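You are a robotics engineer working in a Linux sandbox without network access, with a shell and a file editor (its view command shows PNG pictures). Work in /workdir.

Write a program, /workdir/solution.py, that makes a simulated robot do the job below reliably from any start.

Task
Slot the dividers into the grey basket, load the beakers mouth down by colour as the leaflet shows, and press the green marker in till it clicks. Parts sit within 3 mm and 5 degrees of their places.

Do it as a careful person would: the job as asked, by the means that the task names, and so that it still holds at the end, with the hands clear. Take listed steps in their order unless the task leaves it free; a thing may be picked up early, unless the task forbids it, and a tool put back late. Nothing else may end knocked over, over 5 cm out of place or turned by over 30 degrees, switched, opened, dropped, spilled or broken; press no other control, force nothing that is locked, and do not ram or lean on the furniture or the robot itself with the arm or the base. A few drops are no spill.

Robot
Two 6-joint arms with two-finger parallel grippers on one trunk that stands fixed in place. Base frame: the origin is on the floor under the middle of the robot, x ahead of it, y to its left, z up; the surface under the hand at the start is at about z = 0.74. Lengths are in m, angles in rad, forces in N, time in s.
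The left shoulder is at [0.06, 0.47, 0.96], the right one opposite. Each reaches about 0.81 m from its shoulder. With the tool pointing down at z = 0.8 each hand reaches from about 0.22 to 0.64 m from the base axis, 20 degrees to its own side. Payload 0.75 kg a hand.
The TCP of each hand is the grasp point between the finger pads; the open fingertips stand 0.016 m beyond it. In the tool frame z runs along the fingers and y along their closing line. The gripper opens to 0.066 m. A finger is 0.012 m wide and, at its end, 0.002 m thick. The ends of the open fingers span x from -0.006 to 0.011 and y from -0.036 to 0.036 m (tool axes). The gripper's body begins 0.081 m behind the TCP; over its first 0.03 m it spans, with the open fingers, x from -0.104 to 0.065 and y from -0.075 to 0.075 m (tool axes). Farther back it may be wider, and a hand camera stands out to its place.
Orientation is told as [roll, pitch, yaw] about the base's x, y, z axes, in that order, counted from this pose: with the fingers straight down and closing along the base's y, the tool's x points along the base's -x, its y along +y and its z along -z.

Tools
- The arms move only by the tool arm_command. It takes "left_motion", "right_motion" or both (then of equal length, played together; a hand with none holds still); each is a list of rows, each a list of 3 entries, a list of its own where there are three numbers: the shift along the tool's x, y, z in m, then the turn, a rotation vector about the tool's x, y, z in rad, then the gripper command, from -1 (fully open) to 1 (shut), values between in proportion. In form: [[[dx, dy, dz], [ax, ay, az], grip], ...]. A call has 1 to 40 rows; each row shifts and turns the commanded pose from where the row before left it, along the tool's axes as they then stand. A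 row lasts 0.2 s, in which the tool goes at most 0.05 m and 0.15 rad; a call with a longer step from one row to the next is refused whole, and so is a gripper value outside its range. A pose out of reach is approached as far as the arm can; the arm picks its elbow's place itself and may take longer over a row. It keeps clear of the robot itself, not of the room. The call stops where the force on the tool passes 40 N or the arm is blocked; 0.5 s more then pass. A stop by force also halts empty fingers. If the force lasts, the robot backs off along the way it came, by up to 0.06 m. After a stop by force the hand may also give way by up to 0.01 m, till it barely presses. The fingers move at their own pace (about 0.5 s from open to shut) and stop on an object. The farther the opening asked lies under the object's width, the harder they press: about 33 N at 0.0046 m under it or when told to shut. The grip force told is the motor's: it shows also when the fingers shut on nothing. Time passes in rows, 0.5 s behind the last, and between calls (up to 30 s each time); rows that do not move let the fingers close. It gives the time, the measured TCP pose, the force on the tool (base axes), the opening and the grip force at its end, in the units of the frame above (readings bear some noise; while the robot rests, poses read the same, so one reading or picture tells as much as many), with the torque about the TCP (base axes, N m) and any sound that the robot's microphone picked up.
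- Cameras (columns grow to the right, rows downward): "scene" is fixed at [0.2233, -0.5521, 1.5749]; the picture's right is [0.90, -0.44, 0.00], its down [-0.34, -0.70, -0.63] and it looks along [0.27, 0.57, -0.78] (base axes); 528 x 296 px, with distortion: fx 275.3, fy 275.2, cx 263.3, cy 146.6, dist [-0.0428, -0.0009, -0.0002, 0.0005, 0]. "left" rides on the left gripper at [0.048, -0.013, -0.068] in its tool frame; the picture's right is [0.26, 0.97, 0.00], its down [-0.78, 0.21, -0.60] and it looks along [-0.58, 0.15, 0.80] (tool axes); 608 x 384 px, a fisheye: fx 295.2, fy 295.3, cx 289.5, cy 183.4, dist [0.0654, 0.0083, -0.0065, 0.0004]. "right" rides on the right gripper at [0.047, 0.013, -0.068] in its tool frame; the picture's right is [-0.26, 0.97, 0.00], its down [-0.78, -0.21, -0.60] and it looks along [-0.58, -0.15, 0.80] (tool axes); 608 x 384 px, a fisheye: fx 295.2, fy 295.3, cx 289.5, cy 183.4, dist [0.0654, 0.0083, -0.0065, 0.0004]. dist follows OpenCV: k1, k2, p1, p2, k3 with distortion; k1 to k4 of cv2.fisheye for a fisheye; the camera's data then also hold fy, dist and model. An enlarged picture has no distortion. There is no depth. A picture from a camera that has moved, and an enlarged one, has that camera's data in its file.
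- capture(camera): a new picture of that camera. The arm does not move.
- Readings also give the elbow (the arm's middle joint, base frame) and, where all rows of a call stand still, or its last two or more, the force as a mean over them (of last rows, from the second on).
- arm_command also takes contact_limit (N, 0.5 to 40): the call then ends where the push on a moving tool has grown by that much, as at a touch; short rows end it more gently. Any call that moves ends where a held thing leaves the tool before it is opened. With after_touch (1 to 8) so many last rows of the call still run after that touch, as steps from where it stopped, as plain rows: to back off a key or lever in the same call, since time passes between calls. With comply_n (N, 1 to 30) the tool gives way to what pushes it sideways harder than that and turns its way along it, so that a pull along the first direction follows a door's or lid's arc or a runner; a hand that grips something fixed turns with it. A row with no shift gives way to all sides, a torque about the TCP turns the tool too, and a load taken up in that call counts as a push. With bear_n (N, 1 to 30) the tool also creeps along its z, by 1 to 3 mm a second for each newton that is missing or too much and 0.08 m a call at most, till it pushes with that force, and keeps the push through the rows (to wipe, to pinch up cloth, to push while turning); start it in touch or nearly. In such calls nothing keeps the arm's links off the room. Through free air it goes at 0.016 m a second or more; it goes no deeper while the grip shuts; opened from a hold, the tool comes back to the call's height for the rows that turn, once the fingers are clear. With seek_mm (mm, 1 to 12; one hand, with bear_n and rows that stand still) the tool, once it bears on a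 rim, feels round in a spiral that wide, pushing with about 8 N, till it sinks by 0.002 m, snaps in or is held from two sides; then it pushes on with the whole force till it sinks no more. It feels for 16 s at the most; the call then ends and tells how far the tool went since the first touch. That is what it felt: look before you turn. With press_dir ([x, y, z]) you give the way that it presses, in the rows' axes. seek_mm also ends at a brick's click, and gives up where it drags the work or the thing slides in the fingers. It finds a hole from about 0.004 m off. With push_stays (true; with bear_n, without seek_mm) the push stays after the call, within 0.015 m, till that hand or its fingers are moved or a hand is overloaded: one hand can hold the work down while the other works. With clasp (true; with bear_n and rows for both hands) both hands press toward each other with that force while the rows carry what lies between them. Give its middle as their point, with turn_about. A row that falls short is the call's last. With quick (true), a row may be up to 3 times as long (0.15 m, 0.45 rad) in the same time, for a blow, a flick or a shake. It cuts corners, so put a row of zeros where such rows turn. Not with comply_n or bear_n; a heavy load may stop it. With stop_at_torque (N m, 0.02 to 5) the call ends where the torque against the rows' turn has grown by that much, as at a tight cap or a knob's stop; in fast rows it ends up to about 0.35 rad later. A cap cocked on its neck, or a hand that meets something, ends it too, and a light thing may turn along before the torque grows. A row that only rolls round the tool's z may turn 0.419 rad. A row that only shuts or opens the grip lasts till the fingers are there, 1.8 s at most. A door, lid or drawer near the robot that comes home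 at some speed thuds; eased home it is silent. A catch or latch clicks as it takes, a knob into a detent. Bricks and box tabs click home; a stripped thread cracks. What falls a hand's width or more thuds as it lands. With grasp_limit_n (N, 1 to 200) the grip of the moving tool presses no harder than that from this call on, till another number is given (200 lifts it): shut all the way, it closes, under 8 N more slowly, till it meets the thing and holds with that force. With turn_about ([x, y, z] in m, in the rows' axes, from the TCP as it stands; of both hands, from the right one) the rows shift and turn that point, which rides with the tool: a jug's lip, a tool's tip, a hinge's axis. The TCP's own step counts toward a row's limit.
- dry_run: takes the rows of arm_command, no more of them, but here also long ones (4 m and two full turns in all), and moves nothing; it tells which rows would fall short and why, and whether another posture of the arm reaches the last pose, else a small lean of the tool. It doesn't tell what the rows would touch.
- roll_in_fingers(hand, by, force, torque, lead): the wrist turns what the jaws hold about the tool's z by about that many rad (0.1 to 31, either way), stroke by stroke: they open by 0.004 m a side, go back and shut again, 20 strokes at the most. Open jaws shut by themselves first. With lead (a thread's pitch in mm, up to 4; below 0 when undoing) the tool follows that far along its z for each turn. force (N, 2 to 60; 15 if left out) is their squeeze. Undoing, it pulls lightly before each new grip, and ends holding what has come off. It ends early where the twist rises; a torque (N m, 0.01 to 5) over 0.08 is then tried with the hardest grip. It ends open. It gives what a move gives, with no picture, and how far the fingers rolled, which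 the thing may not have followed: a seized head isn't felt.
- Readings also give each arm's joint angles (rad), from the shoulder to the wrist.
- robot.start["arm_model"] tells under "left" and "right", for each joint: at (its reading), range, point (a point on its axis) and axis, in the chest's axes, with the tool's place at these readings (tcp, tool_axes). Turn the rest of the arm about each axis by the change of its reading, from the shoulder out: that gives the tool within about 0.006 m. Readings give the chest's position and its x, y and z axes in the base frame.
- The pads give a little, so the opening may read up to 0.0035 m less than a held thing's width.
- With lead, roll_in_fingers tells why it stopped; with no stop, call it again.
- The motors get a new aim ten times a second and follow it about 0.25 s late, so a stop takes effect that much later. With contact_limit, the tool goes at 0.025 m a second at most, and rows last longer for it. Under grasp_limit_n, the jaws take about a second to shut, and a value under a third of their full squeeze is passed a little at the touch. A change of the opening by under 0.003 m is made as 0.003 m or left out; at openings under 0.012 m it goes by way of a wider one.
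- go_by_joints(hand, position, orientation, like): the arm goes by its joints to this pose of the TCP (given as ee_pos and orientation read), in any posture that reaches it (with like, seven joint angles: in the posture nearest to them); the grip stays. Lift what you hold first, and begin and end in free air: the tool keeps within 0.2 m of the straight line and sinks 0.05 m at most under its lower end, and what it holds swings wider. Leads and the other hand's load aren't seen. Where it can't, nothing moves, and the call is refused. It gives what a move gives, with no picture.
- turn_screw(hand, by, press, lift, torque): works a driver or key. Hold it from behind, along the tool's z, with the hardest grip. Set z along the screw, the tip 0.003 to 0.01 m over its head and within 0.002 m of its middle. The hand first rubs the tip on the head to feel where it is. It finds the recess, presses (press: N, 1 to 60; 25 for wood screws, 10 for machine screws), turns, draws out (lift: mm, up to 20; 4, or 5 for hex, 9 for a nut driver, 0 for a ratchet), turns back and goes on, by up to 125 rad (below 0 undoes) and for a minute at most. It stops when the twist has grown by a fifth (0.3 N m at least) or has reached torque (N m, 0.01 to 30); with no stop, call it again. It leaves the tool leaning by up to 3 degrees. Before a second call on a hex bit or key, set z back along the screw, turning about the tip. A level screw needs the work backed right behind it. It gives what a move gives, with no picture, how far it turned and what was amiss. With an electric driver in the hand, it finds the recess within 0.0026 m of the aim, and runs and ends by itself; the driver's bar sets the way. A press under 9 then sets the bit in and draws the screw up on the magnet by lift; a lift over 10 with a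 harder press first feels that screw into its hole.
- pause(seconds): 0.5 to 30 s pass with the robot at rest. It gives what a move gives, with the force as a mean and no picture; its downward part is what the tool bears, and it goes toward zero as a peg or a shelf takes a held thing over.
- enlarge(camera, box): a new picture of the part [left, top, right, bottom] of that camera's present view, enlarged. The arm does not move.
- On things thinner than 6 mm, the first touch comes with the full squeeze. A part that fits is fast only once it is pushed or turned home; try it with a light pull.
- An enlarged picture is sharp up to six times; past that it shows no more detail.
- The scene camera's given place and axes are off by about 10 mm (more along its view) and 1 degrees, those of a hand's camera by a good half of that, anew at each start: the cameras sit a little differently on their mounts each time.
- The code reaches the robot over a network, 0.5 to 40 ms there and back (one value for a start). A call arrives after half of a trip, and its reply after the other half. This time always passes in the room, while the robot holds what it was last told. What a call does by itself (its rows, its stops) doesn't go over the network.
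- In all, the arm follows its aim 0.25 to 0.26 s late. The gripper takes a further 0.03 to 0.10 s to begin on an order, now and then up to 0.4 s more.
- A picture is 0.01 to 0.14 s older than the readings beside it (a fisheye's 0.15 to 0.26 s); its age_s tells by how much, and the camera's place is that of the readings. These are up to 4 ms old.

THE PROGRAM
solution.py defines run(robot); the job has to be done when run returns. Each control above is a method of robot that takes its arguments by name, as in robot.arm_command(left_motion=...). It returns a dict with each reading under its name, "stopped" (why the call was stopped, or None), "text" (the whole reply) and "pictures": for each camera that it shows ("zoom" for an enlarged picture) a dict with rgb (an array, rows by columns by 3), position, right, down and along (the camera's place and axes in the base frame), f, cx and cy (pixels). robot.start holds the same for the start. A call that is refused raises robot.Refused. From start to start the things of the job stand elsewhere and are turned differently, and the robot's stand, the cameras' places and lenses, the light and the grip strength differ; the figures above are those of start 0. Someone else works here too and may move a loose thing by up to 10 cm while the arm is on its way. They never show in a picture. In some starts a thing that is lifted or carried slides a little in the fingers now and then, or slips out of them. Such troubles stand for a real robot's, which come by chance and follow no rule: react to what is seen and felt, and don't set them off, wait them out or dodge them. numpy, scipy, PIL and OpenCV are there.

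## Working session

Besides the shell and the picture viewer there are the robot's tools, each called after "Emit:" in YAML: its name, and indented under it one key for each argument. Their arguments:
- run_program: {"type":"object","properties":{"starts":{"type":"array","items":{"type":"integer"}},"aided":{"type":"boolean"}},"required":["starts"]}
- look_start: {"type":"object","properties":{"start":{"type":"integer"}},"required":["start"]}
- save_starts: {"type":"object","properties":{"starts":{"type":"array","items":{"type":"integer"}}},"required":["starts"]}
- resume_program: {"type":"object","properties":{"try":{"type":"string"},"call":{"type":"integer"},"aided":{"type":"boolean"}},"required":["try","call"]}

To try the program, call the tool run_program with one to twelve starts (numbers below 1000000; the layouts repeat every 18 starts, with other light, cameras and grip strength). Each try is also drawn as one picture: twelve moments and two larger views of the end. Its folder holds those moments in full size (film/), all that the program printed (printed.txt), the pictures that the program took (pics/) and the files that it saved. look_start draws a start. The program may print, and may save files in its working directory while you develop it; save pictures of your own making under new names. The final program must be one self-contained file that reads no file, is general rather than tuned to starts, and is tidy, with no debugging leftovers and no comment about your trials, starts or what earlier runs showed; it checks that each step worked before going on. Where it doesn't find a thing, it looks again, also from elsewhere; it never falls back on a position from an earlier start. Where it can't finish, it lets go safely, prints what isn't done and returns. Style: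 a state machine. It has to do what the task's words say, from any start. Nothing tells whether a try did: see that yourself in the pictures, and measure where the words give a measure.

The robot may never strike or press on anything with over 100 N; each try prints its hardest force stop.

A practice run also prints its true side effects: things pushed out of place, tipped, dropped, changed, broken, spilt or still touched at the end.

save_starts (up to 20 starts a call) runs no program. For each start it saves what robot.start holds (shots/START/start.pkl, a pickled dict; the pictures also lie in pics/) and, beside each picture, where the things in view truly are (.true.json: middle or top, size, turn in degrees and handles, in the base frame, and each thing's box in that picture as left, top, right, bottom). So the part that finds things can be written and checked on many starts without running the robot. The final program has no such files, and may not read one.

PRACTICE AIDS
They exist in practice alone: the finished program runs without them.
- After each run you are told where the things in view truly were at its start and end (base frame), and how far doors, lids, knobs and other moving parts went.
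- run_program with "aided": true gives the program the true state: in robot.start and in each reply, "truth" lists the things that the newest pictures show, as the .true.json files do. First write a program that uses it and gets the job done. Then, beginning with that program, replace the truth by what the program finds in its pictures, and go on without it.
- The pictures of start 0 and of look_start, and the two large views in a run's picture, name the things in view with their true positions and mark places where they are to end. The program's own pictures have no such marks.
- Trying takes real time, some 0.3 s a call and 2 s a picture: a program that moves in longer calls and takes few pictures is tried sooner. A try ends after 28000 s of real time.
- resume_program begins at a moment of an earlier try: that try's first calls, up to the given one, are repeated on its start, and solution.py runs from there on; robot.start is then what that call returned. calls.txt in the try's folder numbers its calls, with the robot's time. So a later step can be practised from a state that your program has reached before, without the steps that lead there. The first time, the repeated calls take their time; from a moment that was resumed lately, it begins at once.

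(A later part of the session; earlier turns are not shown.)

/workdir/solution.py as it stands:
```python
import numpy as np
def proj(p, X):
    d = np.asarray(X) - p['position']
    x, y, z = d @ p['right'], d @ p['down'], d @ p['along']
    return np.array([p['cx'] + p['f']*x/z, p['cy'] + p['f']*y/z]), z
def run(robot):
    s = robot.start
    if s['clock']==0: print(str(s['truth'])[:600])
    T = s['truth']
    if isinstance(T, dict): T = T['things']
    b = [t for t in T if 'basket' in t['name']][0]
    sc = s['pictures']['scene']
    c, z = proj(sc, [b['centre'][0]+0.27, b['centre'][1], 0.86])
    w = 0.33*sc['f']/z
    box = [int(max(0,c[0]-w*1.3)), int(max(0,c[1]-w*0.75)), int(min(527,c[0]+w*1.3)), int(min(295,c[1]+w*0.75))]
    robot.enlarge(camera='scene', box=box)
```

Emit:
run_program:
  starts: [1,2,3,4,5,7,10,13,15,19,22,27]
  aided: true

```text
start 1: the program ran to its end; ended at 0 s after 1 calls; force stops 0; side effects: none; picture: runs/003_start1/film.png
truly, at the start (base frame, m): grey beaker basket middle [0.478, 0.018, 0.766], turned 82.0 degrees; long black divider middle [0.454, 0.346, 0.768], turned -97.0 degrees; short white divider middle [0.506, 0.34, 0.768], turned 83.0 degrees; long black divider middle [0.558, 0.334, 0.768], turned -97.0 degrees; short white divider middle [0.609, 0.328, 0.768], turned 83.0 degrees; blue beaker middle [0.39, -0.197, 0.784], turned 83.0 degrees; blue beaker middle [0.54, -0.296, 0.784], turned 101.0 degrees; blue beaker middle [0.728, -0.345, 0.784], turned 103.0 degrees; yellow beaker middle [0.421, -0.283, 0.784], turned 116.0 degrees; yellow beaker middle [0.571, -0.39, 0.784], turned 109.0 degrees; yellow beaker middle [0.632, -0.209, 0.784], turned 65.0 degrees; red beaker middle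 [0.39, -0.381, 0.784], turned 93.0 degrees; red beaker middle [0.536, -0.174, 0.784], turned 68.0 degrees; red beaker middle [0.631, -0.293, 0.784], turned 94.0 degrees; green marker middle [0.352, 0.251, 0.756], turned -51.0 degrees; marker block middle [0.352, 0.251, 0.747], turned -51.0 degrees
truly, at the end (base frame, m): grey beaker basket middle [0.478, 0.018, 0.766], turned 82.0 degrees; long black divider middle [0.454, 0.346, 0.768], turned -97.0 degrees; short white divider middle [0.506, 0.34, 0.768], turned 83.0 degrees; long black divider middle [0.558, 0.334, 0.768], turned -97.0 degrees; short white divider middle [0.609, 0.328, 0.768], turned 83.0 degrees; blue beaker middle [0.39, -0.197, 0.784], turned 83.0 degrees; blue beaker middle [0.54, -0.296, 0.784], turned 101.0 degrees; blue beaker middle [0.728, -0.345, 0.784], turned 103.0 degrees; yellow beaker middle [0.421, -0.283, 0.784], turned 116.0 degrees; yellow beaker middle [0.571, -0.39, 0.784], turned 109.0 degrees; yellow beaker middle [0.632, -0.209, 0.784], turned 65.0 degrees; red beaker middle [0.39, -0.381, 0.784], turned 93.0 degrees; red beaker middle [0.536, -0.174, 0.784], turned 68.0 degrees; red beaker middle [0.631, -0.293, 0.784], turned 94.0 degrees; green marker middle [0.352, 0.251, 0.756], turned -51.0 degrees; marker block middle [0.352, 0.251, 0.747], turned -51.0 degrees
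[{'name': 'grey beaker basket', 'centre': [0.478, 0.018, 0.766], 'size': [0.235, 0.246, 0.052], 'yaw': 82.0, 'tilt': 0, 'foot_top_z': [0.74, 0.792]}, {'name': 'long black divider', 'centre': [0.454, 0.346, 0.768], 'size': [0.219, 0.004, 0.044], 'yaw': -97.0, 'tilt': 0, 'foot_top_z': [0.746, 0.79]}, {'name': 'short white divider', 'centre': [0.506, 0.34, 0.768], 'size': [0.204, 0.004, 0.044], 'yaw': 83.0, 'tilt': 180, 'foot_top_z': [0.746, 0.79]}, {'name': 'long black divider', 'centre': [0.558, 0.334, 0.768], 'size': [0.219, 0.004, 0.044], 'yaw': -97.0, 'tilt': 0, 'foot_top_z': [0.746, 0.79]},

start 2: the program ran to its end; ended at 0 s after 1 calls; force stops 0; side effects: none; picture: runs/003_start2/film.png
truly, at the start (base frame, m): grey beaker basket middle [0.463, 0.072, 0.766], turned -12.0 degrees; long black divider middle [0.468, 0.375, 0.768], turned -98.0 degrees; short white divider middle [0.519, 0.368, 0.768], turned 82.0 degrees; long black divider middle [0.571, 0.361, 0.768], turned -98.0 degrees; short white divider middle [0.622, 0.354, 0.768], turned 82.0 degrees; blue beaker middle [0.324, -0.151, 0.784], turned 68.0 degrees; blue beaker middle [0.463, -0.245, 0.784], turned 58.0 degrees; blue beaker middle [0.668, -0.354, 0.784], turned 114.0 degrees; yellow beaker middle [0.343, -0.236, 0.784], turned 84.0 degrees; yellow beaker middle [0.484, -0.375, 0.784], turned 100.0 degrees; yellow beaker middle [0.578, -0.131, 0.784], turned 84.0 degrees; red beaker middle [0.346, -0.371, 0.784], turned 122.0 degrees; red beaker middle [0.444, -0.152, 0.784], turned 89.0 degrees; red beaker middle [0.562, -0.271, 0.784], turned 112.0 degrees; green marker middle [0.365, 0.322, 0.756], turned -79.0 degrees; marker block middle [0.365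, 0.322, 0.747], turned -79.0 degrees
truly, at the end (base frame, m): grey beaker basket middle [0.463, 0.072, 0.766], turned -12.0 degrees; long black divider middle [0.468, 0.375, 0.768], turned -98.0 degrees; short white divider middle [0.519, 0.368, 0.768], turned 82.0 degrees; long black divider middle [0.571, 0.361, 0.768], turned -98.0 degrees; short white divider middle [0.622, 0.354, 0.768], turned 82.0 degrees; blue beaker middle [0.324, -0.151, 0.784], turned 68.0 degrees; blue beaker middle [0.463, -0.245, 0.784], turned 58.0 degrees; blue beaker middle [0.668, -0.354, 0.784], turned 114.0 degrees; yellow beaker middle [0.343, -0.236, 0.784], turned 84.0 degrees; yellow beaker middle [0.484, -0.375, 0.784], turned 100.0 degrees; yellow beaker middle [0.578, -0.131, 0.784], turned 84.0 degrees; red beaker middle [0.346, -0.371, 0.784], turned 122.0 degrees; red beaker middle [0.444, -0.152, 0.784], turned 89.0 degrees; red beaker middle [0.562, -0.271, 0.784], turned 112.0 degrees; green marker middle [0.365, 0.322, 0.756], turned -79.0 degrees; marker block middle [0.365, 0.322, 0.747], turned -79.0 degrees
[{'name': 'grey beaker basket', 'centre': [0.463, 0.072, 0.766], 'size': [0.235, 0.246, 0.052], 'yaw': -12.0, 'tilt': 0, 'foot_top_z': [0.74, 0.792]}, {'name': 'long black divider', 'centre': [0.468, 0.375, 0.768], 'size': [0.219, 0.004, 0.044], 'yaw': -98.0, 'tilt': 0, 'foot_top_z': [0.746, 0.79]}, {'name': 'short white divider', 'centre': [0.519, 0.368, 0.768], 'size': [0.204, 0.004, 0.044], 'yaw': 82.0, 'tilt': 180, 'foot_top_z': [0.746, 0.79]}, {'name': 'long black divider', 'centre': [0.571, 0.361, 0.768], 'size': [0.219, 0.004, 0.044], 'yaw': -98.0, 'tilt': 0, 'foot_top_z': [0.746, 0.79]

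start 3: the program ran to its end; ended at 0 s after 1 calls; force stops 0; side effects: none; picture: runs/003_start3/film.png
truly, at the start (base frame, m): grey beaker basket middle [0.482, 0.007, 0.766], turned 54.0 degrees; long black divider middle [0.454, 0.299, 0.768], turned -72.0 degrees; short white divider middle [0.503, 0.315, 0.768], turned 108.0 degrees; long black divider middle [0.553, 0.331, 0.768], turned -72.0 degrees; short white divider middle [0.602, 0.347, 0.768], turned 108.0 degrees; blue beaker middle [0.394, -0.22, 0.784], turned 100.0 degrees; blue beaker middle [0.499, -0.283, 0.784], turned 103.0 degrees; blue beaker middle [0.566, -0.375, 0.784], turned 103.0 degrees; yellow beaker middle [0.367, -0.303, 0.784], turned 89.0 degrees; yellow beaker middle [0.483, -0.415, 0.784], turned 86.0 degrees; yellow beaker middle [0.605, -0.206, 0.784], turned 94.0 degrees; red beaker middle [0.341, -0.426, 0.784], turned 78.0 degrees; red beaker middle [0.481, -0.205, 0.784], turned 90.0 degrees; red beaker middle [0.593, -0.291, 0.784], turned 95.0 degrees; green marker middle [0.295, 0.247, 0.756], turned -102.0 degrees; marker block middle [0.295, 0.247, 0.747], turned -102.0 degrees
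truly, at the end (base frame, m): grey beaker basket middle [0.482, 0.007, 0.766], turned 54.0 degrees; long black divider middle [0.454, 0.299, 0.768], turned -72.0 degrees; short white divider middle [0.503, 0.315, 0.768], turned 108.0 degrees; long black divider middle [0.553, 0.331, 0.768], turned -72.0 degrees; short white divider middle [0.602, 0.347, 0.768], turned 108.0 degrees; blue beaker middle [0.394, -0.22, 0.784], turned 100.0 degrees; blue beaker middle [0.499, -0.283, 0.784], turned 103.0 degrees; blue beaker middle [0.566, -0.375, 0.784], turned 103.0 degrees; yellow beaker middle [0.367, -0.303, 0.784], turned 89.0 degrees; yellow beaker middle [0.483, -0.415, 0.784], turned 86.0 degrees; yellow beaker middle [0.605, -0.206, 0.784], turned 94.0 degrees; red beaker middle [0.341, -0.426, 0.784], turned 78.0 degrees; red beaker middle [0.481, -0.205, 0.784], turned 90.0 degrees; red beaker middle [0.593, -0.291, 0.784], turned 95.0 degrees; green marker middle [0.295, 0.247, 0.756], turned -102.0 degrees; marker block middle [0.295, 0.247, 0.747], turned -102.0 degrees
[{'name': 'grey beaker basket', 'centre': [0.482, 0.007, 0.766], 'size': [0.235, 0.246, 0.052], 'yaw': 54.0, 'tilt': 0, 'foot_top_z': [0.74, 0.792]}, {'name': 'long black divider', 'centre': [0.454, 0.299, 0.768], 'size': [0.219, 0.004, 0.044], 'yaw': -72.0, 'tilt': 0, 'foot_top_z': [0.746, 0.79]}, {'name': 'short white divider', 'centre': [0.503, 0.315, 0.768], 'size': [0.204, 0.004, 0.044], 'yaw': 108.0, 'tilt': 180, 'foot_top_z': [0.746, 0.79]}, {'name': 'long black divider', 'centre': [0.553, 0.331, 0.768], 'size': [0.219, 0.004, 0.044], 'yaw': -72.0, 'tilt': 0, 'foot_top_z': [0.746, 0.79]

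start 4: the program ran to its end; ended at 0 s after 1 calls; force stops 0; side effects: none; picture: runs/003_start4/film.png
truly, at the start (base frame, m): grey beaker basket middle [0.509, 0.138, 0.766], turned 172.0 degrees; long black divider middle [0.457, 0.449, 0.768], turned -80.0 degrees; short white divider middle [0.508, 0.458, 0.768], turned 100.0 degrees; long black divider middle [0.559, 0.467, 0.768], turned -80.0 degrees; short white divider middle [0.611, 0.477, 0.768], turned 100.0 degrees; blue beaker middle [0.378, -0.052, 0.784], turned 108.0 degrees; blue beaker middle [0.481, -0.139, 0.784], turned 90.0 degrees; blue beaker middle [0.693, -0.144, 0.784], turned 90.0 degrees; yellow beaker middle [0.311, -0.16, 0.784], turned 102.0 degrees; yellow beaker middle [0.508, -0.252, 0.784], turned 65.0 degrees; yellow beaker middle [0.575, -0.059, 0.784], turned 98.0 degrees; red beaker middle [0.393, -0.27, 0.784], turned 113.0 degrees; red beaker middle [0.478, -0.062, 0.784], turned 86.0 degrees; red beaker middle [0.59, -0.143, 0.784], turned 101.0 degrees; green marker middle [0.319, 0.339, 0.756], turned -105.0 degrees; marker block middle [0.319, 0.339, 0.747], turned -105.0 degrees
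truly, at the end (base frame, m): grey beaker basket middle [0.509, 0.138, 0.766], turned 172.0 degrees; long black divider middle [0.457, 0.449, 0.768], turned -80.0 degrees; short white divider middle [0.508, 0.458, 0.768], turned 100.0 degrees; long black divider middle [0.559, 0.467, 0.768], turned -80.0 degrees; short white divider middle [0.611, 0.477, 0.768], turned 100.0 degrees; blue beaker middle [0.378, -0.052, 0.784], turned 108.0 degrees; blue beaker middle [0.481, -0.139, 0.784], turned 90.0 degrees; blue beaker middle [0.693, -0.144, 0.784], turned 90.0 degrees; yellow beaker middle [0.311, -0.16, 0.784], turned 102.0 degrees; yellow beaker middle [0.508, -0.252, 0.784], turned 65.0 degrees; yellow beaker middle [0.575, -0.059, 0.784], turned 98.0 degrees; red beaker middle [0.393, -0.27, 0.784], turned 113.0 degrees; red beaker middle [0.478, -0.062, 0.784], turned 86.0 degrees; red beaker middle [0.59, -0.143, 0.784], turned 101.0 degrees; green marker middle [0.319, 0.339, 0.756], turned -105.0 degrees; marker block middle [0.319, 0.339, 0.747], turned -105.0 degrees
[{'name': 'grey beaker basket', 'centre': [0.509, 0.138, 0.766], 'size': [0.235, 0.246, 0.052], 'yaw': 172.0, 'tilt': 0, 'foot_top_z': [0.74, 0.792]}, {'name': 'long black divider', 'centre': [0.457, 0.449, 0.768], 'size': [0.219, 0.004, 0.044], 'yaw': -80.0, 'tilt': 0, 'foot_top_z': [0.746, 0.79]}, {'name': 'short white divider', 'centre': [0.508, 0.458, 0.768], 'size': [0.204, 0.004, 0.044], 'yaw': 100.0, 'tilt': 180, 'foot_top_z': [0.746, 0.79]}, {'name': 'long black divider', 'centre': [0.559, 0.467, 0.768], 'size': [0.219, 0.004, 0.044], 'yaw': -80.0, 'tilt': 0, 'foot_top_z': [0.746, 0.79

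start 5: the program ran to its end; ended at 0 s after 1 calls; force stops 0; side effects: none; picture: runs/003_start5/film.png
truly, at the start (base frame, m): grey beaker basket middle [0.499, 0.048, 0.766], turned -171.0 degrees; long black divider middle [0.494, 0.383, 0.768], turned -112.0 degrees; short white divider middle [0.542, 0.363, 0.768], turned 68.0 degrees; long black divider middle [0.59, 0.344, 0.768], turned -112.0 degrees; short white divider middle [0.638, 0.324, 0.768], turned 68.0 degrees; blue beaker middle [0.366, -0.167, 0.784], turned 83.0 degrees; blue beaker middle [0.471, -0.239, 0.784], turned 87.0 degrees; blue beaker middle [0.583, -0.379, 0.784], turned 70.0 degrees; yellow beaker middle [0.337, -0.253, 0.784], turned 76.0 degrees; yellow beaker middle [0.465, -0.377, 0.784], turned 84.0 degrees; yellow beaker middle [0.571, -0.167, 0.784], turned 90.0 degrees; red beaker middle [0.386, -0.352, 0.784], turned 82.0 degrees; red beaker middle [0.467, -0.156, 0.784], turned 116.0 degrees; red beaker middle [0.683, -0.25, 0.784], turned 105.0 degrees; green marker middle [0.307, 0.18, 0.756], turned -94.0 degrees; marker block middle [0.307, 0.18, 0.747], turned -94.0 degrees
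truly, at the end (base frame, m): grey beaker basket middle [0.499, 0.048, 0.766], turned -171.0 degrees; long black divider middle [0.494, 0.383, 0.768], turned -112.0 degrees; short white divider middle [0.542, 0.363, 0.768], turned 68.0 degrees; long black divider middle [0.59, 0.344, 0.768], turned -112.0 degrees; short white divider middle [0.638, 0.324, 0.768], turned 68.0 degrees; blue beaker middle [0.366, -0.167, 0.784], turned 83.0 degrees; blue beaker middle [0.471, -0.239, 0.784], turned 87.0 degrees; blue beaker middle [0.583, -0.379, 0.784], turned 70.0 degrees; yellow beaker middle [0.337, -0.253, 0.784], turned 76.0 degrees; yellow beaker middle [0.465, -0.377, 0.784], turned 84.0 degrees; yellow beaker middle [0.571, -0.167, 0.784], turned 90.0 degrees; red beaker middle [0.386, -0.352, 0.784], turned 82.0 degrees; red beaker middle [0.467, -0.156, 0.784], turned 116.0 degrees; red beaker middle [0.683, -0.25, 0.784], turned 105.0 degrees; green marker middle [0.307, 0.18, 0.756], turned -94.0 degrees; marker block middle [0.307, 0.18, 0.747], turned -94.0 degrees
[{'name': 'grey beaker basket', 'centre': [0.499, 0.048, 0.766], 'size': [0.235, 0.246, 0.052], 'yaw': -171.0, 'tilt': 0, 'foot_top_z': [0.74, 0.792]}, {'name': 'long black divider', 'centre': [0.494, 0.383, 0.768], 'size': [0.219, 0.004, 0.044], 'yaw': -112.0, 'tilt': 0, 'foot_top_z': [0.746, 0.79]}, {'name': 'short white divider', 'centre': [0.542, 0.363, 0.768], 'size': [0.204, 0.004, 0.044], 'yaw': 68.0, 'tilt': 180, 'foot_top_z': [0.746, 0.79]}, {'name': 'long black divider', 'centre': [0.59, 0.344, 0.768], 'size': [0.219, 0.004, 0.044], 'yaw': -112.0, 'tilt': 0, 'foot_top_z': [0.746, 0.7

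start 7: the program ran to its end; ended at 0 s after 1 calls; force stops 0; side effects: none; picture: runs/003_start7/film.png
truly, at the start (base frame, m): grey beaker basket middle [0.524, 0.048, 0.766], turned -110.0 degrees; long black divider middle [0.426, 0.365, 0.768], turned -105.0 degrees; short white divider middle [0.476, 0.351, 0.768], turned 75.0 degrees; long black divider middle [0.527, 0.338, 0.768], turned -105.0 degrees; short white divider middle [0.577, 0.324, 0.768], turned 75.0 degrees; blue beaker middle [0.316, -0.143, 0.784], turned 112.0 degrees; blue beaker middle [0.466, -0.25, 0.784], turned 86.0 degrees; blue beaker middle [0.678, -0.263, 0.784], turned 76.0 degrees; yellow beaker middle [0.355, -0.234, 0.784], turned 86.0 degrees; yellow beaker middle [0.467, -0.371, 0.784], turned 74.0 degrees; yellow beaker middle [0.591, -0.164, 0.784], turned 77.0 degrees; red beaker middle [0.335, -0.359, 0.784], turned 100.0 degrees; red beaker middle [0.458, -0.161, 0.784], turned 104.0 degrees; red beaker middle [0.57, -0.297, 0.784], turned 79.0 degrees; green marker middle [0.321, 0.321, 0.756], turned -92.0 degrees; marker block middle [0.321, 0.321, 0.747], turned -92.0 degrees
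truly, at the end (base frame, m): grey beaker basket middle [0.524, 0.048, 0.766], turned -110.0 degrees; long black divider middle [0.426, 0.365, 0.768], turned -105.0 degrees; short white divider middle [0.476, 0.351, 0.768], turned 75.0 degrees; long black divider middle [0.527, 0.338, 0.768], turned -105.0 degrees; short white divider middle [0.577, 0.324, 0.768], turned 75.0 degrees; blue beaker middle [0.316, -0.143, 0.784], turned 112.0 degrees; blue beaker middle [0.466, -0.25, 0.784], turned 86.0 degrees; blue beaker middle [0.678, -0.263, 0.784], turned 76.0 degrees; yellow beaker middle [0.355, -0.234, 0.784], turned 86.0 degrees; yellow beaker middle [0.467, -0.371, 0.784], turned 74.0 degrees; yellow beaker middle [0.591, -0.164, 0.784], turned 77.0 degrees; red beaker middle [0.335, -0.359, 0.784], turned 100.0 degrees; red beaker middle [0.458, -0.161, 0.784], turned 104.0 degrees; red beaker middle [0.57, -0.297, 0.784], turned 79.0 degrees; green marker middle [0.321, 0.321, 0.756], turned -92.0 degrees; marker block middle [0.321, 0.321, 0.747], turned -92.0 degrees
[{'name': 'grey beaker basket', 'centre': [0.524, 0.048, 0.766], 'size': [0.235, 0.246, 0.052], 'yaw': -110.0, 'tilt': 0, 'foot_top_z': [0.74, 0.792]}, {'name': 'long black divider', 'centre': [0.426, 0.365, 0.768], 'size': [0.219, 0.004, 0.044], 'yaw': -105.0, 'tilt': 0, 'foot_top_z': [0.746, 0.79]}, {'name': 'short white divider', 'centre': [0.476, 0.351, 0.768], 'size': [0.204, 0.004, 0.044], 'yaw': 75.0, 'tilt': 180, 'foot_top_z': [0.746, 0.79]}, {'name': 'long black divider', 'centre': [0.527, 0.338, 0.768], 'size': [0.219, 0.004, 0.044], 'yaw': -105.0, 'tilt': 0, 'foot_top_z': [0.746, 0.

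start 10: the program ran to its end; ended at 0 s after 1 calls; force stops 0; side effects: none; picture: runs/003_start10/film.png
truly, at the start (base frame, m): grey beaker basket middle [0.537, 0.049, 0.766], turned -74.0 degrees; long black divider middle [0.443, 0.436, 0.768], turned -126.0 degrees; short white divider middle [0.485, 0.405, 0.768], turned 54.0 degrees; long black divider middle [0.527, 0.375, 0.768], turned -126.0 degrees; short white divider middle [0.569, 0.345, 0.768], turned 54.0 degrees; blue beaker middle [0.322, -0.097, 0.784], turned 84.0 degrees; blue beaker middle [0.474, -0.258, 0.784], turned 82.0 degrees; blue beaker middle [0.657, -0.353, 0.784], turned 116.0 degrees; yellow beaker middle [0.336, -0.255, 0.784], turned 66.0 degrees; yellow beaker middle [0.562, -0.342, 0.784], turned 72.0 degrees; yellow beaker middle [0.594, -0.172, 0.784], turned 90.0 degrees; red beaker middle [0.42, -0.357, 0.784], turned 114.0 degrees; red beaker middle [0.462, -0.16, 0.784], turned 92.0 degrees; red beaker middle [0.682, -0.232, 0.784], turned 63.0 degrees; green marker middle [0.313, 0.279, 0.756], turned -76.0 degrees; marker block middle [0.313, 0.279, 0.747], turned -76.0 degrees
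truly, at the end (base frame, m): grey beaker basket middle [0.537, 0.049, 0.766], turned -74.0 degrees; long black divider middle [0.443, 0.436, 0.768], turned -126.0 degrees; short white divider middle [0.485, 0.405, 0.768], turned 54.0 degrees; long black divider middle [0.527, 0.375, 0.768], turned -126.0 degrees; short white divider middle [0.569, 0.345, 0.768], turned 54.0 degrees; blue beaker middle [0.322, -0.097, 0.784], turned 84.0 degrees; blue beaker middle [0.474, -0.258, 0.784], turned 82.0 degrees; blue beaker middle [0.657, -0.353, 0.784], turned 116.0 degrees; yellow beaker middle [0.336, -0.255, 0.784], turned 66.0 degrees; yellow beaker middle [0.562, -0.342, 0.784], turned 72.0 degrees; yellow beaker middle [0.594, -0.172, 0.784], turned 90.0 degrees; red beaker middle [0.42, -0.357, 0.784], turned 114.0 degrees; red beaker middle [0.462, -0.16, 0.784], turned 92.0 degrees; red beaker middle [0.682, -0.232, 0.784], turned 63.0 degrees; green marker middle [0.313, 0.279, 0.756], turned -76.0 degrees; marker block middle [0.313, 0.279, 0.747], turned -76.0 degrees
[{'name': 'grey beaker basket', 'centre': [0.537, 0.049, 0.766], 'size': [0.235, 0.246, 0.052], 'yaw': -74.0, 'tilt': 0, 'foot_top_z': [0.74, 0.792]}, {'name': 'long black divider', 'centre': [0.443, 0.436, 0.768], 'size': [0.219, 0.004, 0.044], 'yaw': -126.0, 'tilt': 0, 'foot_top_z': [0.746, 0.79]}, {'name': 'short white divider', 'centre': [0.485, 0.405, 0.768], 'size': [0.204, 0.004, 0.044], 'yaw': 54.0, 'tilt': 180, 'foot_top_z': [0.746, 0.79]}, {'name': 'long black divider', 'centre': [0.527, 0.375, 0.768], 'size': [0.219, 0.004, 0.044], 'yaw': -126.0, 'tilt': 0, 'foot_top_z': [0.746, 0.7

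start 13: the program ran to its end; ended at 0 s after 1 calls; force stops 0; side effects: none; picture: runs/003_start13/film.png
truly, at the start (base frame, m): grey beaker basket middle [0.517, 0.223, 0.766], turned -91.0 degrees; long black divider middle [0.398, 0.499, 0.768], turned -89.0 degrees; short white divider middle [0.45, 0.5, 0.768], turned 91.0 degrees; long black divider middle [0.502, 0.501, 0.768], turned -89.0 degrees; short white divider middle [0.554, 0.502, 0.768], turned 91.0 degrees; blue beaker middle [0.4, 0.041, 0.784], turned 104.0 degrees; blue beaker middle [0.474, -0.108, 0.784], turned 79.0 degrees; blue beaker middle [0.594, -0.229, 0.784], turned 101.0 degrees; yellow beaker middle [0.362, -0.101, 0.784], turned 72.0 degrees; yellow beaker middle [0.467, -0.192, 0.784], turned 81.0 degrees; yellow beaker middle [0.574, 0.003, 0.784], turned 111.0 degrees; red beaker middle [0.352, -0.218, 0.784], turned 98.0 degrees; red beaker middle [0.482, -0.023, 0.784], turned 84.0 degrees; red beaker middle [0.617, -0.094, 0.784], turned 85.0 degrees; green marker middle [0.295, 0.349, 0.756], turned -101.0 degrees; marker block middle [0.295, 0.349, 0.747], turned -101.0 degrees
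truly, at the end (base frame, m): grey beaker basket middle [0.517, 0.223, 0.766], turned -91.0 degrees; long black divider middle [0.398, 0.499, 0.768], turned -89.0 degrees; short white divider middle [0.45, 0.5, 0.768], turned 91.0 degrees; long black divider middle [0.502, 0.501, 0.768], turned -89.0 degrees; short white divider middle [0.554, 0.502, 0.768], turned 91.0 degrees; blue beaker middle [0.4, 0.041, 0.784], turned 104.0 degrees; blue beaker middle [0.474, -0.108, 0.784], turned 79.0 degrees; blue beaker middle [0.594, -0.229, 0.784], turned 101.0 degrees; yellow beaker middle [0.362, -0.101, 0.784], turned 72.0 degrees; yellow beaker middle [0.467, -0.192, 0.784], turned 81.0 degrees; yellow beaker middle [0.574, 0.003, 0.784], turned 111.0 degrees; red beaker middle [0.352, -0.218, 0.784], turned 98.0 degrees; red beaker middle [0.482, -0.023, 0.784], turned 84.0 degrees; red beaker middle [0.617, -0.094, 0.784], turned 85.0 degrees; green marker middle [0.295, 0.349, 0.756], turned -101.0 degrees; marker block middle [0.295, 0.349, 0.747], turned -101.0 degrees
[{'name': 'grey beaker basket', 'centre': [0.517, 0.223, 0.766], 'size': [0.235, 0.246, 0.052], 'yaw': -91.0, 'tilt': 0, 'foot_top_z': [0.74, 0.792]}, {'name': 'long black divider', 'centre': [0.398, 0.499, 0.768], 'size': [0.219, 0.004, 0.044], 'yaw': -89.0, 'tilt': 0, 'foot_top_z': [0.746, 0.79]}, {'name': 'short white divider', 'centre': [0.45, 0.5, 0.768], 'size': [0.204, 0.004, 0.044], 'yaw': 91.0, 'tilt': 180, 'foot_top_z': [0.746, 0.79]}, {'name': 'long black divider', 'centre': [0.502, 0.501, 0.768], 'size': [0.219, 0.004, 0.044], 'yaw': -89.0, 'tilt': 0, 'foot_top_z': [0.746, 0.79]},

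start 15: the program ran to its end; ended at 0 s after 1 calls; force stops 0; side effects: none; picture: runs/003_start15/film.png
truly, at the start (base frame, m): grey beaker basket middle [0.532, 0.062, 0.766], turned 22.0 degrees; long black divider middle [0.521, 0.358, 0.768], turned -89.0 degrees; short white divider middle [0.573, 0.359, 0.768], turned 91.0 degrees; long black divider middle [0.625, 0.359, 0.768], turned -89.0 degrees; short white divider middle [0.677, 0.36, 0.768], turned 91.0 degrees; blue beaker middle [0.407, -0.158, 0.784], turned 61.0 degrees; blue beaker middle [0.501, -0.249, 0.784], turned 93.0 degrees; blue beaker middle [0.653, -0.324, 0.784], turned 86.0 degrees; yellow beaker middle [0.41, -0.261, 0.784], turned 85.0 degrees; yellow beaker middle [0.549, -0.355, 0.784], turned 83.0 degrees; yellow beaker middle [0.647, -0.173, 0.784], turned 92.0 degrees; red beaker middle [0.449, -0.381, 0.784], turned 65.0 degrees; red beaker middle [0.505, -0.153, 0.784], turned 82.0 degrees; red beaker middle [0.631, -0.247, 0.784], turned 90.0 degrees; green marker middle [0.373, 0.268, 0.756], turned -109.0 degrees; marker block middle [0.373, 0.268, 0.747], turned -109.0 degrees
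truly, at the end (base frame, m): grey beaker basket middle [0.532, 0.062, 0.766], turned 22.0 degrees; long black divider middle [0.521, 0.358, 0.768], turned -89.0 degrees; short white divider middle [0.573, 0.359, 0.768], turned 91.0 degrees; long black divider middle [0.625, 0.359, 0.768], turned -89.0 degrees; short white divider middle [0.677, 0.36, 0.768], turned 91.0 degrees; blue beaker middle [0.407, -0.158, 0.784], turned 61.0 degrees; blue beaker middle [0.501, -0.249, 0.784], turned 93.0 degrees; blue beaker middle [0.653, -0.324, 0.784], turned 86.0 degrees; yellow beaker middle [0.41, -0.261, 0.784], turned 85.0 degrees; yellow beaker middle [0.549, -0.355, 0.784], turned 83.0 degrees; yellow beaker middle [0.647, -0.173, 0.784], turned 92.0 degrees; red beaker middle [0.449, -0.381, 0.784], turned 65.0 degrees; red beaker middle [0.505, -0.153, 0.784], turned 82.0 degrees; red beaker middle [0.631, -0.247, 0.784], turned 90.0 degrees; green marker middle [0.373, 0.268, 0.756], turned -109.0 degrees; marker block middle [0.373, 0.268, 0.747], turned -109.0 degrees
[{'name': 'grey beaker basket', 'centre': [0.532, 0.062, 0.766], 'size': [0.235, 0.246, 0.052], 'yaw': 22.0, 'tilt': 0, 'foot_top_z': [0.74, 0.792]}, {'name': 'long black divider', 'centre': [0.521, 0.358, 0.768], 'size': [0.219, 0.004, 0.044], 'yaw': -89.0, 'tilt': 0, 'foot_top_z': [0.746, 0.79]}, {'name': 'short white divider', 'centre': [0.573, 0.359, 0.768], 'size': [0.204, 0.004, 0.044], 'yaw': 91.0, 'tilt': 180, 'foot_top_z': [0.746, 0.79]}, {'name': 'long black divider', 'centre': [0.625, 0.359, 0.768], 'size': [0.219, 0.004, 0.044], 'yaw': -89.0, 'tilt': 0, 'foot_top_z': [0.746, 0.79]}

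start 19: the program ran to its end; ended at 0 s after 1 calls; force stops 0; side effects: none; picture: runs/003_start19/film.png
truly, at the start (base frame, m): grey beaker basket middle [0.478, 0.018, 0.766], turned 82.0 degrees; long black divider middle [0.454, 0.346, 0.768], turned -97.0 degrees; short white divider middle [0.506, 0.34, 0.768], turned 83.0 degrees; long black divider middle [0.558, 0.334, 0.768], turned -97.0 degrees; short white divider middle [0.609, 0.328, 0.768], turned 83.0 degrees; blue beaker middle [0.39, -0.197, 0.784], turned 83.0 degrees; blue beaker middle [0.54, -0.295, 0.784], turned 101.0 degrees; blue beaker middle [0.728, -0.345, 0.784], turned 103.0 degrees; yellow beaker middle [0.421, -0.283, 0.784], turned 116.0 degrees; yellow beaker middle [0.571, -0.39, 0.784], turned 109.0 degrees; yellow beaker middle [0.633, -0.209, 0.784], turned 65.0 degrees; red beaker middle [0.39, -0.381, 0.784], turned 93.0 degrees; red beaker middle [0.536, -0.174, 0.784], turned 68.0 degrees; red beaker middle [0.631, -0.293, 0.784], turned 94.0 degrees; green marker middle [0.352, 0.251, 0.756], turned -51.0 degrees; marker block middle [0.352, 0.251, 0.747], turned -51.0 degrees
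truly, at the end (base frame, m): grey beaker basket middle [0.478, 0.018, 0.766], turned 82.0 degrees; long black divider middle [0.454, 0.346, 0.768], turned -97.0 degrees; short white divider middle [0.506, 0.34, 0.768], turned 83.0 degrees; long black divider middle [0.558, 0.334, 0.768], turned -97.0 degrees; short white divider middle [0.609, 0.328, 0.768], turned 83.0 degrees; blue beaker middle [0.39, -0.197, 0.784], turned 83.0 degrees; blue beaker middle [0.54, -0.295, 0.784], turned 101.0 degrees; blue beaker middle [0.728, -0.345, 0.784], turned 103.0 degrees; yellow beaker middle [0.421, -0.283, 0.784], turned 116.0 degrees; yellow beaker middle [0.571, -0.39, 0.784], turned 109.0 degrees; yellow beaker middle [0.633, -0.209, 0.784], turned 65.0 degrees; red beaker middle [0.39, -0.381, 0.784], turned 93.0 degrees; red beaker middle [0.536, -0.174, 0.784], turned 68.0 degrees; red beaker middle [0.631, -0.293, 0.784], turned 94.0 degrees; green marker middle [0.352, 0.251, 0.756], turned -51.0 degrees; marker block middle [0.352, 0.251, 0.747], turned -51.0 degrees
[{'name': 'grey beaker basket', 'centre': [0.478, 0.018, 0.766], 'size': [0.235, 0.246, 0.052], 'yaw': 82.0, 'tilt': 0, 'foot_top_z': [0.74, 0.792]}, {'name': 'long black divider', 'centre': [0.454, 0.346, 0.768], 'size': [0.219, 0.004, 0.044], 'yaw': -97.0, 'tilt': 0, 'foot_top_z': [0.746, 0.79]}, {'name': 'short white divider', 'centre': [0.506, 0.34, 0.768], 'size': [0.204, 0.004, 0.044], 'yaw': 83.0, 'tilt': 180, 'foot_top_z': [0.746, 0.79]}, {'name': 'long black divider', 'centre': [0.558, 0.334, 0.768], 'size': [0.219, 0.004, 0.044], 'yaw': -97.0, 'tilt': 0, 'foot_top_z': [0.746, 0.79]},

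start 22: the program ran to its end; ended at 0 s after 1 calls; force stops 0; side effects: none; picture: runs/003_start22/film.png
truly, at the start (base frame, m): grey beaker basket middle [0.509, 0.138, 0.766], turned 172.0 degrees; long black divider middle [0.457, 0.449, 0.768], turned -80.0 degrees; short white divider middle [0.508, 0.458, 0.768], turned 100.0 degrees; long black divider middle [0.559, 0.467, 0.768], turned -80.0 degrees; short white divider middle [0.611, 0.477, 0.768], turned 100.0 degrees; blue beaker middle [0.378, -0.052, 0.784], turned 108.0 degrees; blue beaker middle [0.481, -0.139, 0.784], turned 90.0 degrees; blue beaker middle [0.693, -0.144, 0.784], turned 90.0 degrees; yellow beaker middle [0.311, -0.16, 0.784], turned 102.0 degrees; yellow beaker middle [0.508, -0.252, 0.784], turned 65.0 degrees; yellow beaker middle [0.575, -0.059, 0.784], turned 98.0 degrees; red beaker middle [0.393, -0.27, 0.784], turned 113.0 degrees; red beaker middle [0.478, -0.062, 0.784], turned 86.0 degrees; red beaker middle [0.59, -0.143, 0.784], turned 101.0 degrees; green marker middle [0.319, 0.339, 0.756], turned -105.0 degrees; marker block middle [0.319, 0.339, 0.747], turned -105.0 degrees
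truly, at the end (base frame, m): grey beaker basket middle [0.509, 0.138, 0.766], turned 172.0 degrees; long black divider middle [0.457, 0.449, 0.768], turned -80.0 degrees; short white divider middle [0.508, 0.458, 0.768], turned 100.0 degrees; long black divider middle [0.559, 0.467, 0.768], turned -80.0 degrees; short white divider middle [0.611, 0.477, 0.768], turned 100.0 degrees; blue beaker middle [0.378, -0.052, 0.784], turned 108.0 degrees; blue beaker middle [0.481, -0.139, 0.784], turned 90.0 degrees; blue beaker middle [0.693, -0.144, 0.784], turned 90.0 degrees; yellow beaker middle [0.311, -0.16, 0.784], turned 102.0 degrees; yellow beaker middle [0.508, -0.252, 0.784], turned 65.0 degrees; yellow beaker middle [0.575, -0.059, 0.784], turned 98.0 degrees; red beaker middle [0.393, -0.27, 0.784], turned 113.0 degrees; red beaker middle [0.478, -0.062, 0.784], turned 86.0 degrees; red beaker middle [0.59, -0.143, 0.784], turned 101.0 degrees; green marker middle [0.319, 0.339, 0.756], turned -105.0 degrees; marker block middle [0.319, 0.339, 0.747], turned -105.0 degrees
[{'name': 'grey beaker basket', 'centre': [0.509, 0.138, 0.766], 'size': [0.235, 0.246, 0.052], 'yaw': 172.0, 'tilt': 0, 'foot_top_z': [0.74, 0.792]}, {'name': 'long black divider', 'centre': [0.457, 0.449, 0.768], 'size': [0.219, 0.004, 0.044], 'yaw': -80.0, 'tilt': 0, 'foot_top_z': [0.746, 0.79]}, {'name': 'short white divider', 'centre': [0.508, 0.458, 0.768], 'size': [0.204, 0.004, 0.044], 'yaw': 100.0, 'tilt': 180, 'foot_top_z': [0.746, 0.79]}, {'name': 'long black divider', 'centre': [0.559, 0.467, 0.768], 'size': [0.219, 0.004, 0.044], 'yaw': -80.0, 'tilt': 0, 'foot_top_z': [0.746, 0.79

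start 27: the program ran to its end; ended at 0 s after 1 calls; force stops 0; side effects: none; picture: runs/003_start27/film.png
truly, at the start (base frame, m): grey beaker basket middle [0.529, 0.044, 0.766], turned 161.0 degrees; long black divider middle [0.546, 0.354, 0.768], turned -82.0 degrees; short white divider middle [0.597, 0.361, 0.768], turned 98.0 degrees; long black divider middle [0.648, 0.369, 0.768], turned -82.0 degrees; short white divider middle [0.7, 0.376, 0.768], turned 98.0 degrees; blue beaker middle [0.362, -0.162, 0.784], turned 106.0 degrees; blue beaker middle [0.525, -0.247, 0.784], turned 119.0 degrees; blue beaker middle [0.693, -0.323, 0.784], turned 87.0 degrees; yellow beaker middle [0.403, -0.246, 0.784], turned 83.0 degrees; yellow beaker middle [0.551, -0.364, 0.784], turned 106.0 degrees; yellow beaker middle [0.627, -0.173, 0.784], turned 93.0 degrees; red beaker middle [0.429, -0.389, 0.784], turned 97.0 degrees; red beaker middle [0.531, -0.155, 0.784], turned 90.0 degrees; red beaker middle [0.749, -0.197, 0.784], turned 93.0 degrees; green marker middle [0.442, 0.291, 0.756], turned -111.0 degrees; marker block middle [0.442, 0.291, 0.747], turned -111.0 degrees
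truly, at the end (base frame, m): grey beaker basket middle [0.529, 0.044, 0.766], turned 161.0 degrees; long black divider middle [0.546, 0.354, 0.768], turned -82.0 degrees; short white divider middle [0.597, 0.361, 0.768], turned 98.0 degrees; long black divider middle [0.648, 0.369, 0.768], turned -82.0 degrees; short white divider middle [0.7, 0.376, 0.768], turned 98.0 degrees; blue beaker middle [0.362, -0.162, 0.784], turned 106.0 degrees; blue beaker middle [0.525, -0.247, 0.784], turned 119.0 degrees; blue beaker middle [0.693, -0.323, 0.784], turned 87.0 degrees; yellow beaker middle [0.403, -0.246, 0.784], turned 83.0 degrees; yellow beaker middle [0.551, -0.364, 0.784], turned 106.0 degrees; yellow beaker middle [0.627, -0.173, 0.784], turned 93.0 degrees; red beaker middle [0.429, -0.389, 0.784], turned 97.0 degrees; red beaker middle [0.531, -0.155, 0.784], turned 90.0 degrees; red beaker middle [0.749, -0.197, 0.784], turned 93.0 degrees; green marker middle [0.442, 0.291, 0.756], turned -111.0 degrees; marker block middle [0.442, 0.291, 0.747], turned -111.0 degrees
[{'name': 'grey beaker basket', 'centre': [0.529, 0.044, 0.766], 'size': [0.235, 0.246, 0.052], 'yaw': 161.0, 'tilt': 0, 'foot_top_z': [0.74, 0.792]}, {'name': 'long black divider', 'centre': [0.546, 0.354, 0.768], 'size': [0.219, 0.004, 0.044], 'yaw': -82.0, 'tilt': 0, 'foot_top_z': [0.746, 0.79]}, {'name': 'short white divider', 'centre': [0.597, 0.361, 0.768], 'size': [0.204, 0.004, 0.044], 'yaw': 98.0, 'tilt': 180, 'foot_top_z': [0.746, 0.79]}, {'name': 'long black divider', 'centre': [0.648, 0.369, 0.768], 'size': [0.219, 0.004, 0.044], 'yaw': -82.0, 'tilt': 0, 'foot_top_z': [0.746, 0.79]
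```

```bash
cd /workdir; python3 -c "
from PIL import Image
S=[1, 2, 3, 4, 5, 7, 10, 13, 15, 19, 22, 27]
W=Image.new('RGB',(528*3,296*4))
for i,s in enumerate(S):
    W.paste(Image.open(f'runs/003_start{s}/pics/001_zoom.png'),((i%3)*528,(i//3)*296))
W.save('/tmp/a.png')
"
```

```text
(no output)
```

View /tmp/a.png

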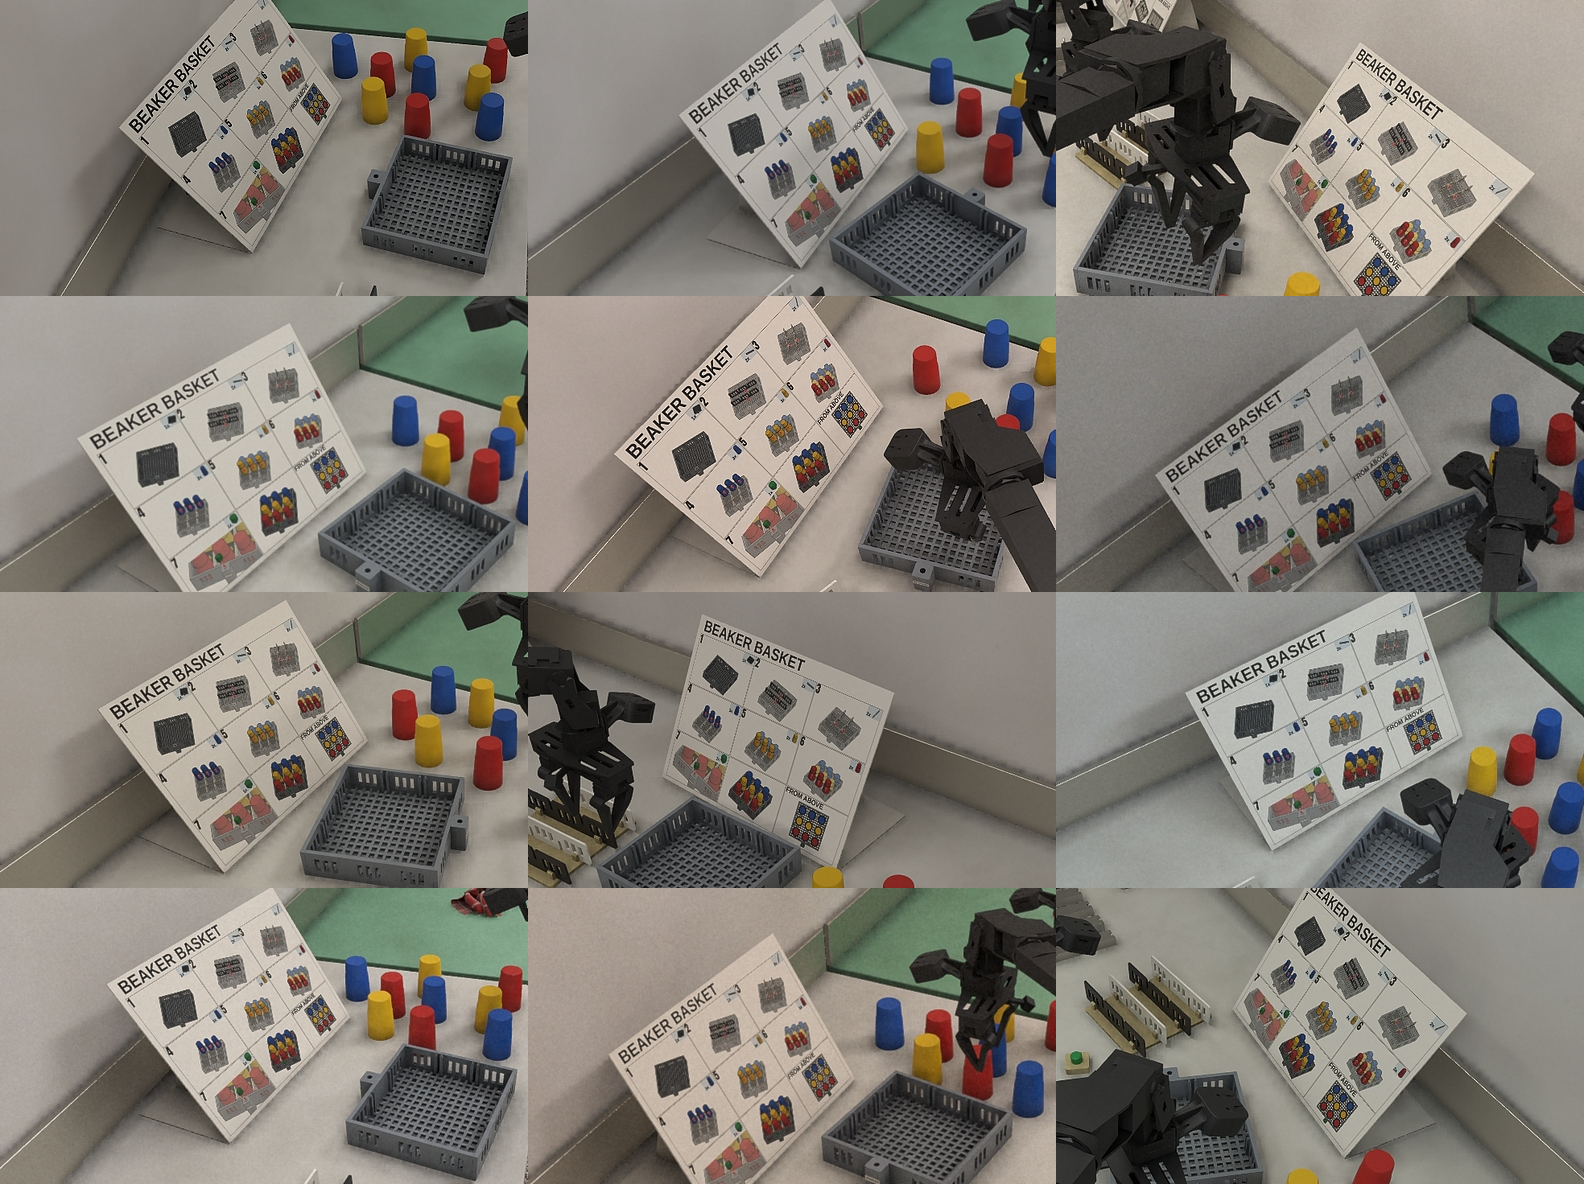

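```bash
cd /workdir; cat > dev/base.py <<'EOF'
import pickle
import numpy as np
from scipy.spatial.transform import Rotation as Rot

DOWN = np.diag([-1.0, 1.0, -1.0])
def pose(R, p):
    T = np.eye(4); T[:3, :3] = R; T[:3, 3] = p
    return T
def inv(T):
    return pose(T[:3, :3].T, -T[:3, :3].T @ T[:3, 3])
def rv(v): return Rot.from_rotvec(v).as_matrix()
def vr(R): return Rot.from_matrix(R).as_rotvec()
def rz(a): return rv([0, 0, a])
def ry(a): return rv([0, a, 0])
def rx(a): return rv([a, 0, 0])
def tool(yaw, tilt=0.0):
    return rz(yaw) @ ry(-tilt) @ DOWN
def read_pose(r, h):
    return pose(Rot.from_euler('xyz', r[h + '_orientation']).as_matrix() @ DOWN, r[h + '_ee_pos'])
LOG = []
class Arm:
    def __init__(s, robot, h):
        s.robot, s.h = robot, h
        s.r = robot.start
        s.T = read_pose(s.r, h)
        s.C = s.T.copy()
        s.C[:3,:3] = DOWN
        s.grip = -1
    def rows(s, G, step=0.03, turn=0.1):
        D = inv(s.C) @ G
        w = vr(D[:3, :3])
        n = int(max(1, np.ceil(np.linalg.norm(D[:3, 3]) / step), np.ceil(np.linalg.norm(w) / turn)))
        rows = []
        for i in range(n):
            rows.append([(rv(w * i / n).T @ D[:3, 3] / n).tolist(), (w / n).tolist(), s.grip])
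        return rows
    def send(s, rows, tag='', **kw):
        s.r = s.robot.arm_command(**{s.h + '_motion': rows}, **kw)
        s.T = read_pose(s.r, s.h)
        E = inv(s.C) @ s.T
        LOG.append(('move', s.h, tag, s.C.copy(), {k: v for k, v in s.r.items() if k != 'pictures'}))
        print(tag, s.h, 't', s.r['clock'], 'pos', np.round(s.T[:3, 3], 4), 'err mm', np.round((s.T[:3, 3] - s.C[:3, 3]) * 1e3, 1), 'deg', np.round(np.degrees(vr(s.T[:3,:3] @ s.C[:3,:3].T)), 2),
              'F', s.r[s.h + '_ft_force'], 'gap', s.r[s.h + '_finger_gap'], s.r['stopped'], s.r.get('sound',''))
        return s.r
    def go(s, G, step=0.03, turn=0.1, tag='', **kw):
        rows = s.rows(G, step, turn)
        s.C = G.copy()
        for i in range(0, len(rows), 40):
            s.send(rows[i:i + 40], tag, **kw)
        return s.r
    def set_grip(s, g, **kw):
        s.grip = g
        return s.send([[[0, 0, 0], [0, 0, 0], g]], 'grip', **kw)
def things(r, name):
    return [t for t in r['truth'] if name in t['name']]
def shot(robot, arm, box=None, tag='', cam=None):
    cam = cam or arm.h
    r = robot.capture(camera=cam) if box is None else robot.enlarge(camera=cam, box=[int(b) for b in box])
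    p = list(r['pictures'].values())[0]
    LOG.append(('pic', cam, tag, dict(p), {k: v for k, v in arm.r.items() if k != 'pictures'}, r.get('truth')))
    return p
def save():
    pickle.dump(LOG, open('log.pkl', 'wb'))
CAM = {'left': (np.array([0.048, -0.013, -0.068]), np.array([[0.26, 0.97, 0], [-0.78, 0.21, -0.6], [-0.58, 0.15, 0.8]]).T),
       'right': (np.array([0.047, 0.013, -0.068]), np.array([[-0.26, 0.97, 0], [-0.78, -0.21, -0.6], [-0.58, -0.15, 0.8]]).T)}
def fish(p, X):
    d = np.asarray(X) - p['position']
    x, y, z = d @ p['right'], d @ p['down'], d @ p['along']
    r = np.hypot(x, y); th = np.arctan2(r, z)
    k = p['dist']; td = th * (1 + k[0] * th**2 + k[1] * th**4 + k[2] * th**6 + k[3] * th**8)
    return np.array([p['cx'] + p['f'] * td * x / r, p['cy'] + p['fy'] * td * y / r])
EOF
cat > dev/e1.py <<'EOF'
def run(robot):
    L = Arm(robot, 'left'); R = Arm(robot, 'right')
    b = things(robot.start, 'basket')[0]
    c = np.array(b['centre'])
    for i in range(3): L.send([[[0,0,0],[0,0,0],-1]], 'zero')
    R.go(pose(tool(0.0), [0.35, -0.35, 1.0]))
    k = 0
    for yaw, tilt, off, z in [(-0.8, -0.3, 0.0, 0.90), (-0.8, 0.0, -0.07, 0.87), (-0.1, 0.0, -0.07, 0.87), (-1.6, 0.0, -0.07, 0.87), (-2.6, 0.0, -0.02, 0.87), (0.9, 0.0, -0.02, 0.87), (-0.8,0.5,-0.1,0.90)]:
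        d = np.array([np.cos(yaw), np.sin(yaw), 0])
        P = c + off * d; P[2] = z
        L.go(pose(tool(yaw, tilt), P), tag=f'view{k}')
        L.send([[[0,0,0],[0,0,0],-1]], 'zero')
        p = shot(robot, L, tag=f'v{k}')
        shot(robot, L, [140, 0, 440, 300], tag=f'v{k}z')
        if k == 0: shot(robot, L, [0, 0, 608, 384], tag=f'v{k}full')
        k += 1
    save()
EOF
cat dev/base.py dev/e1.py > solution.py
```

```text
(no output)
```

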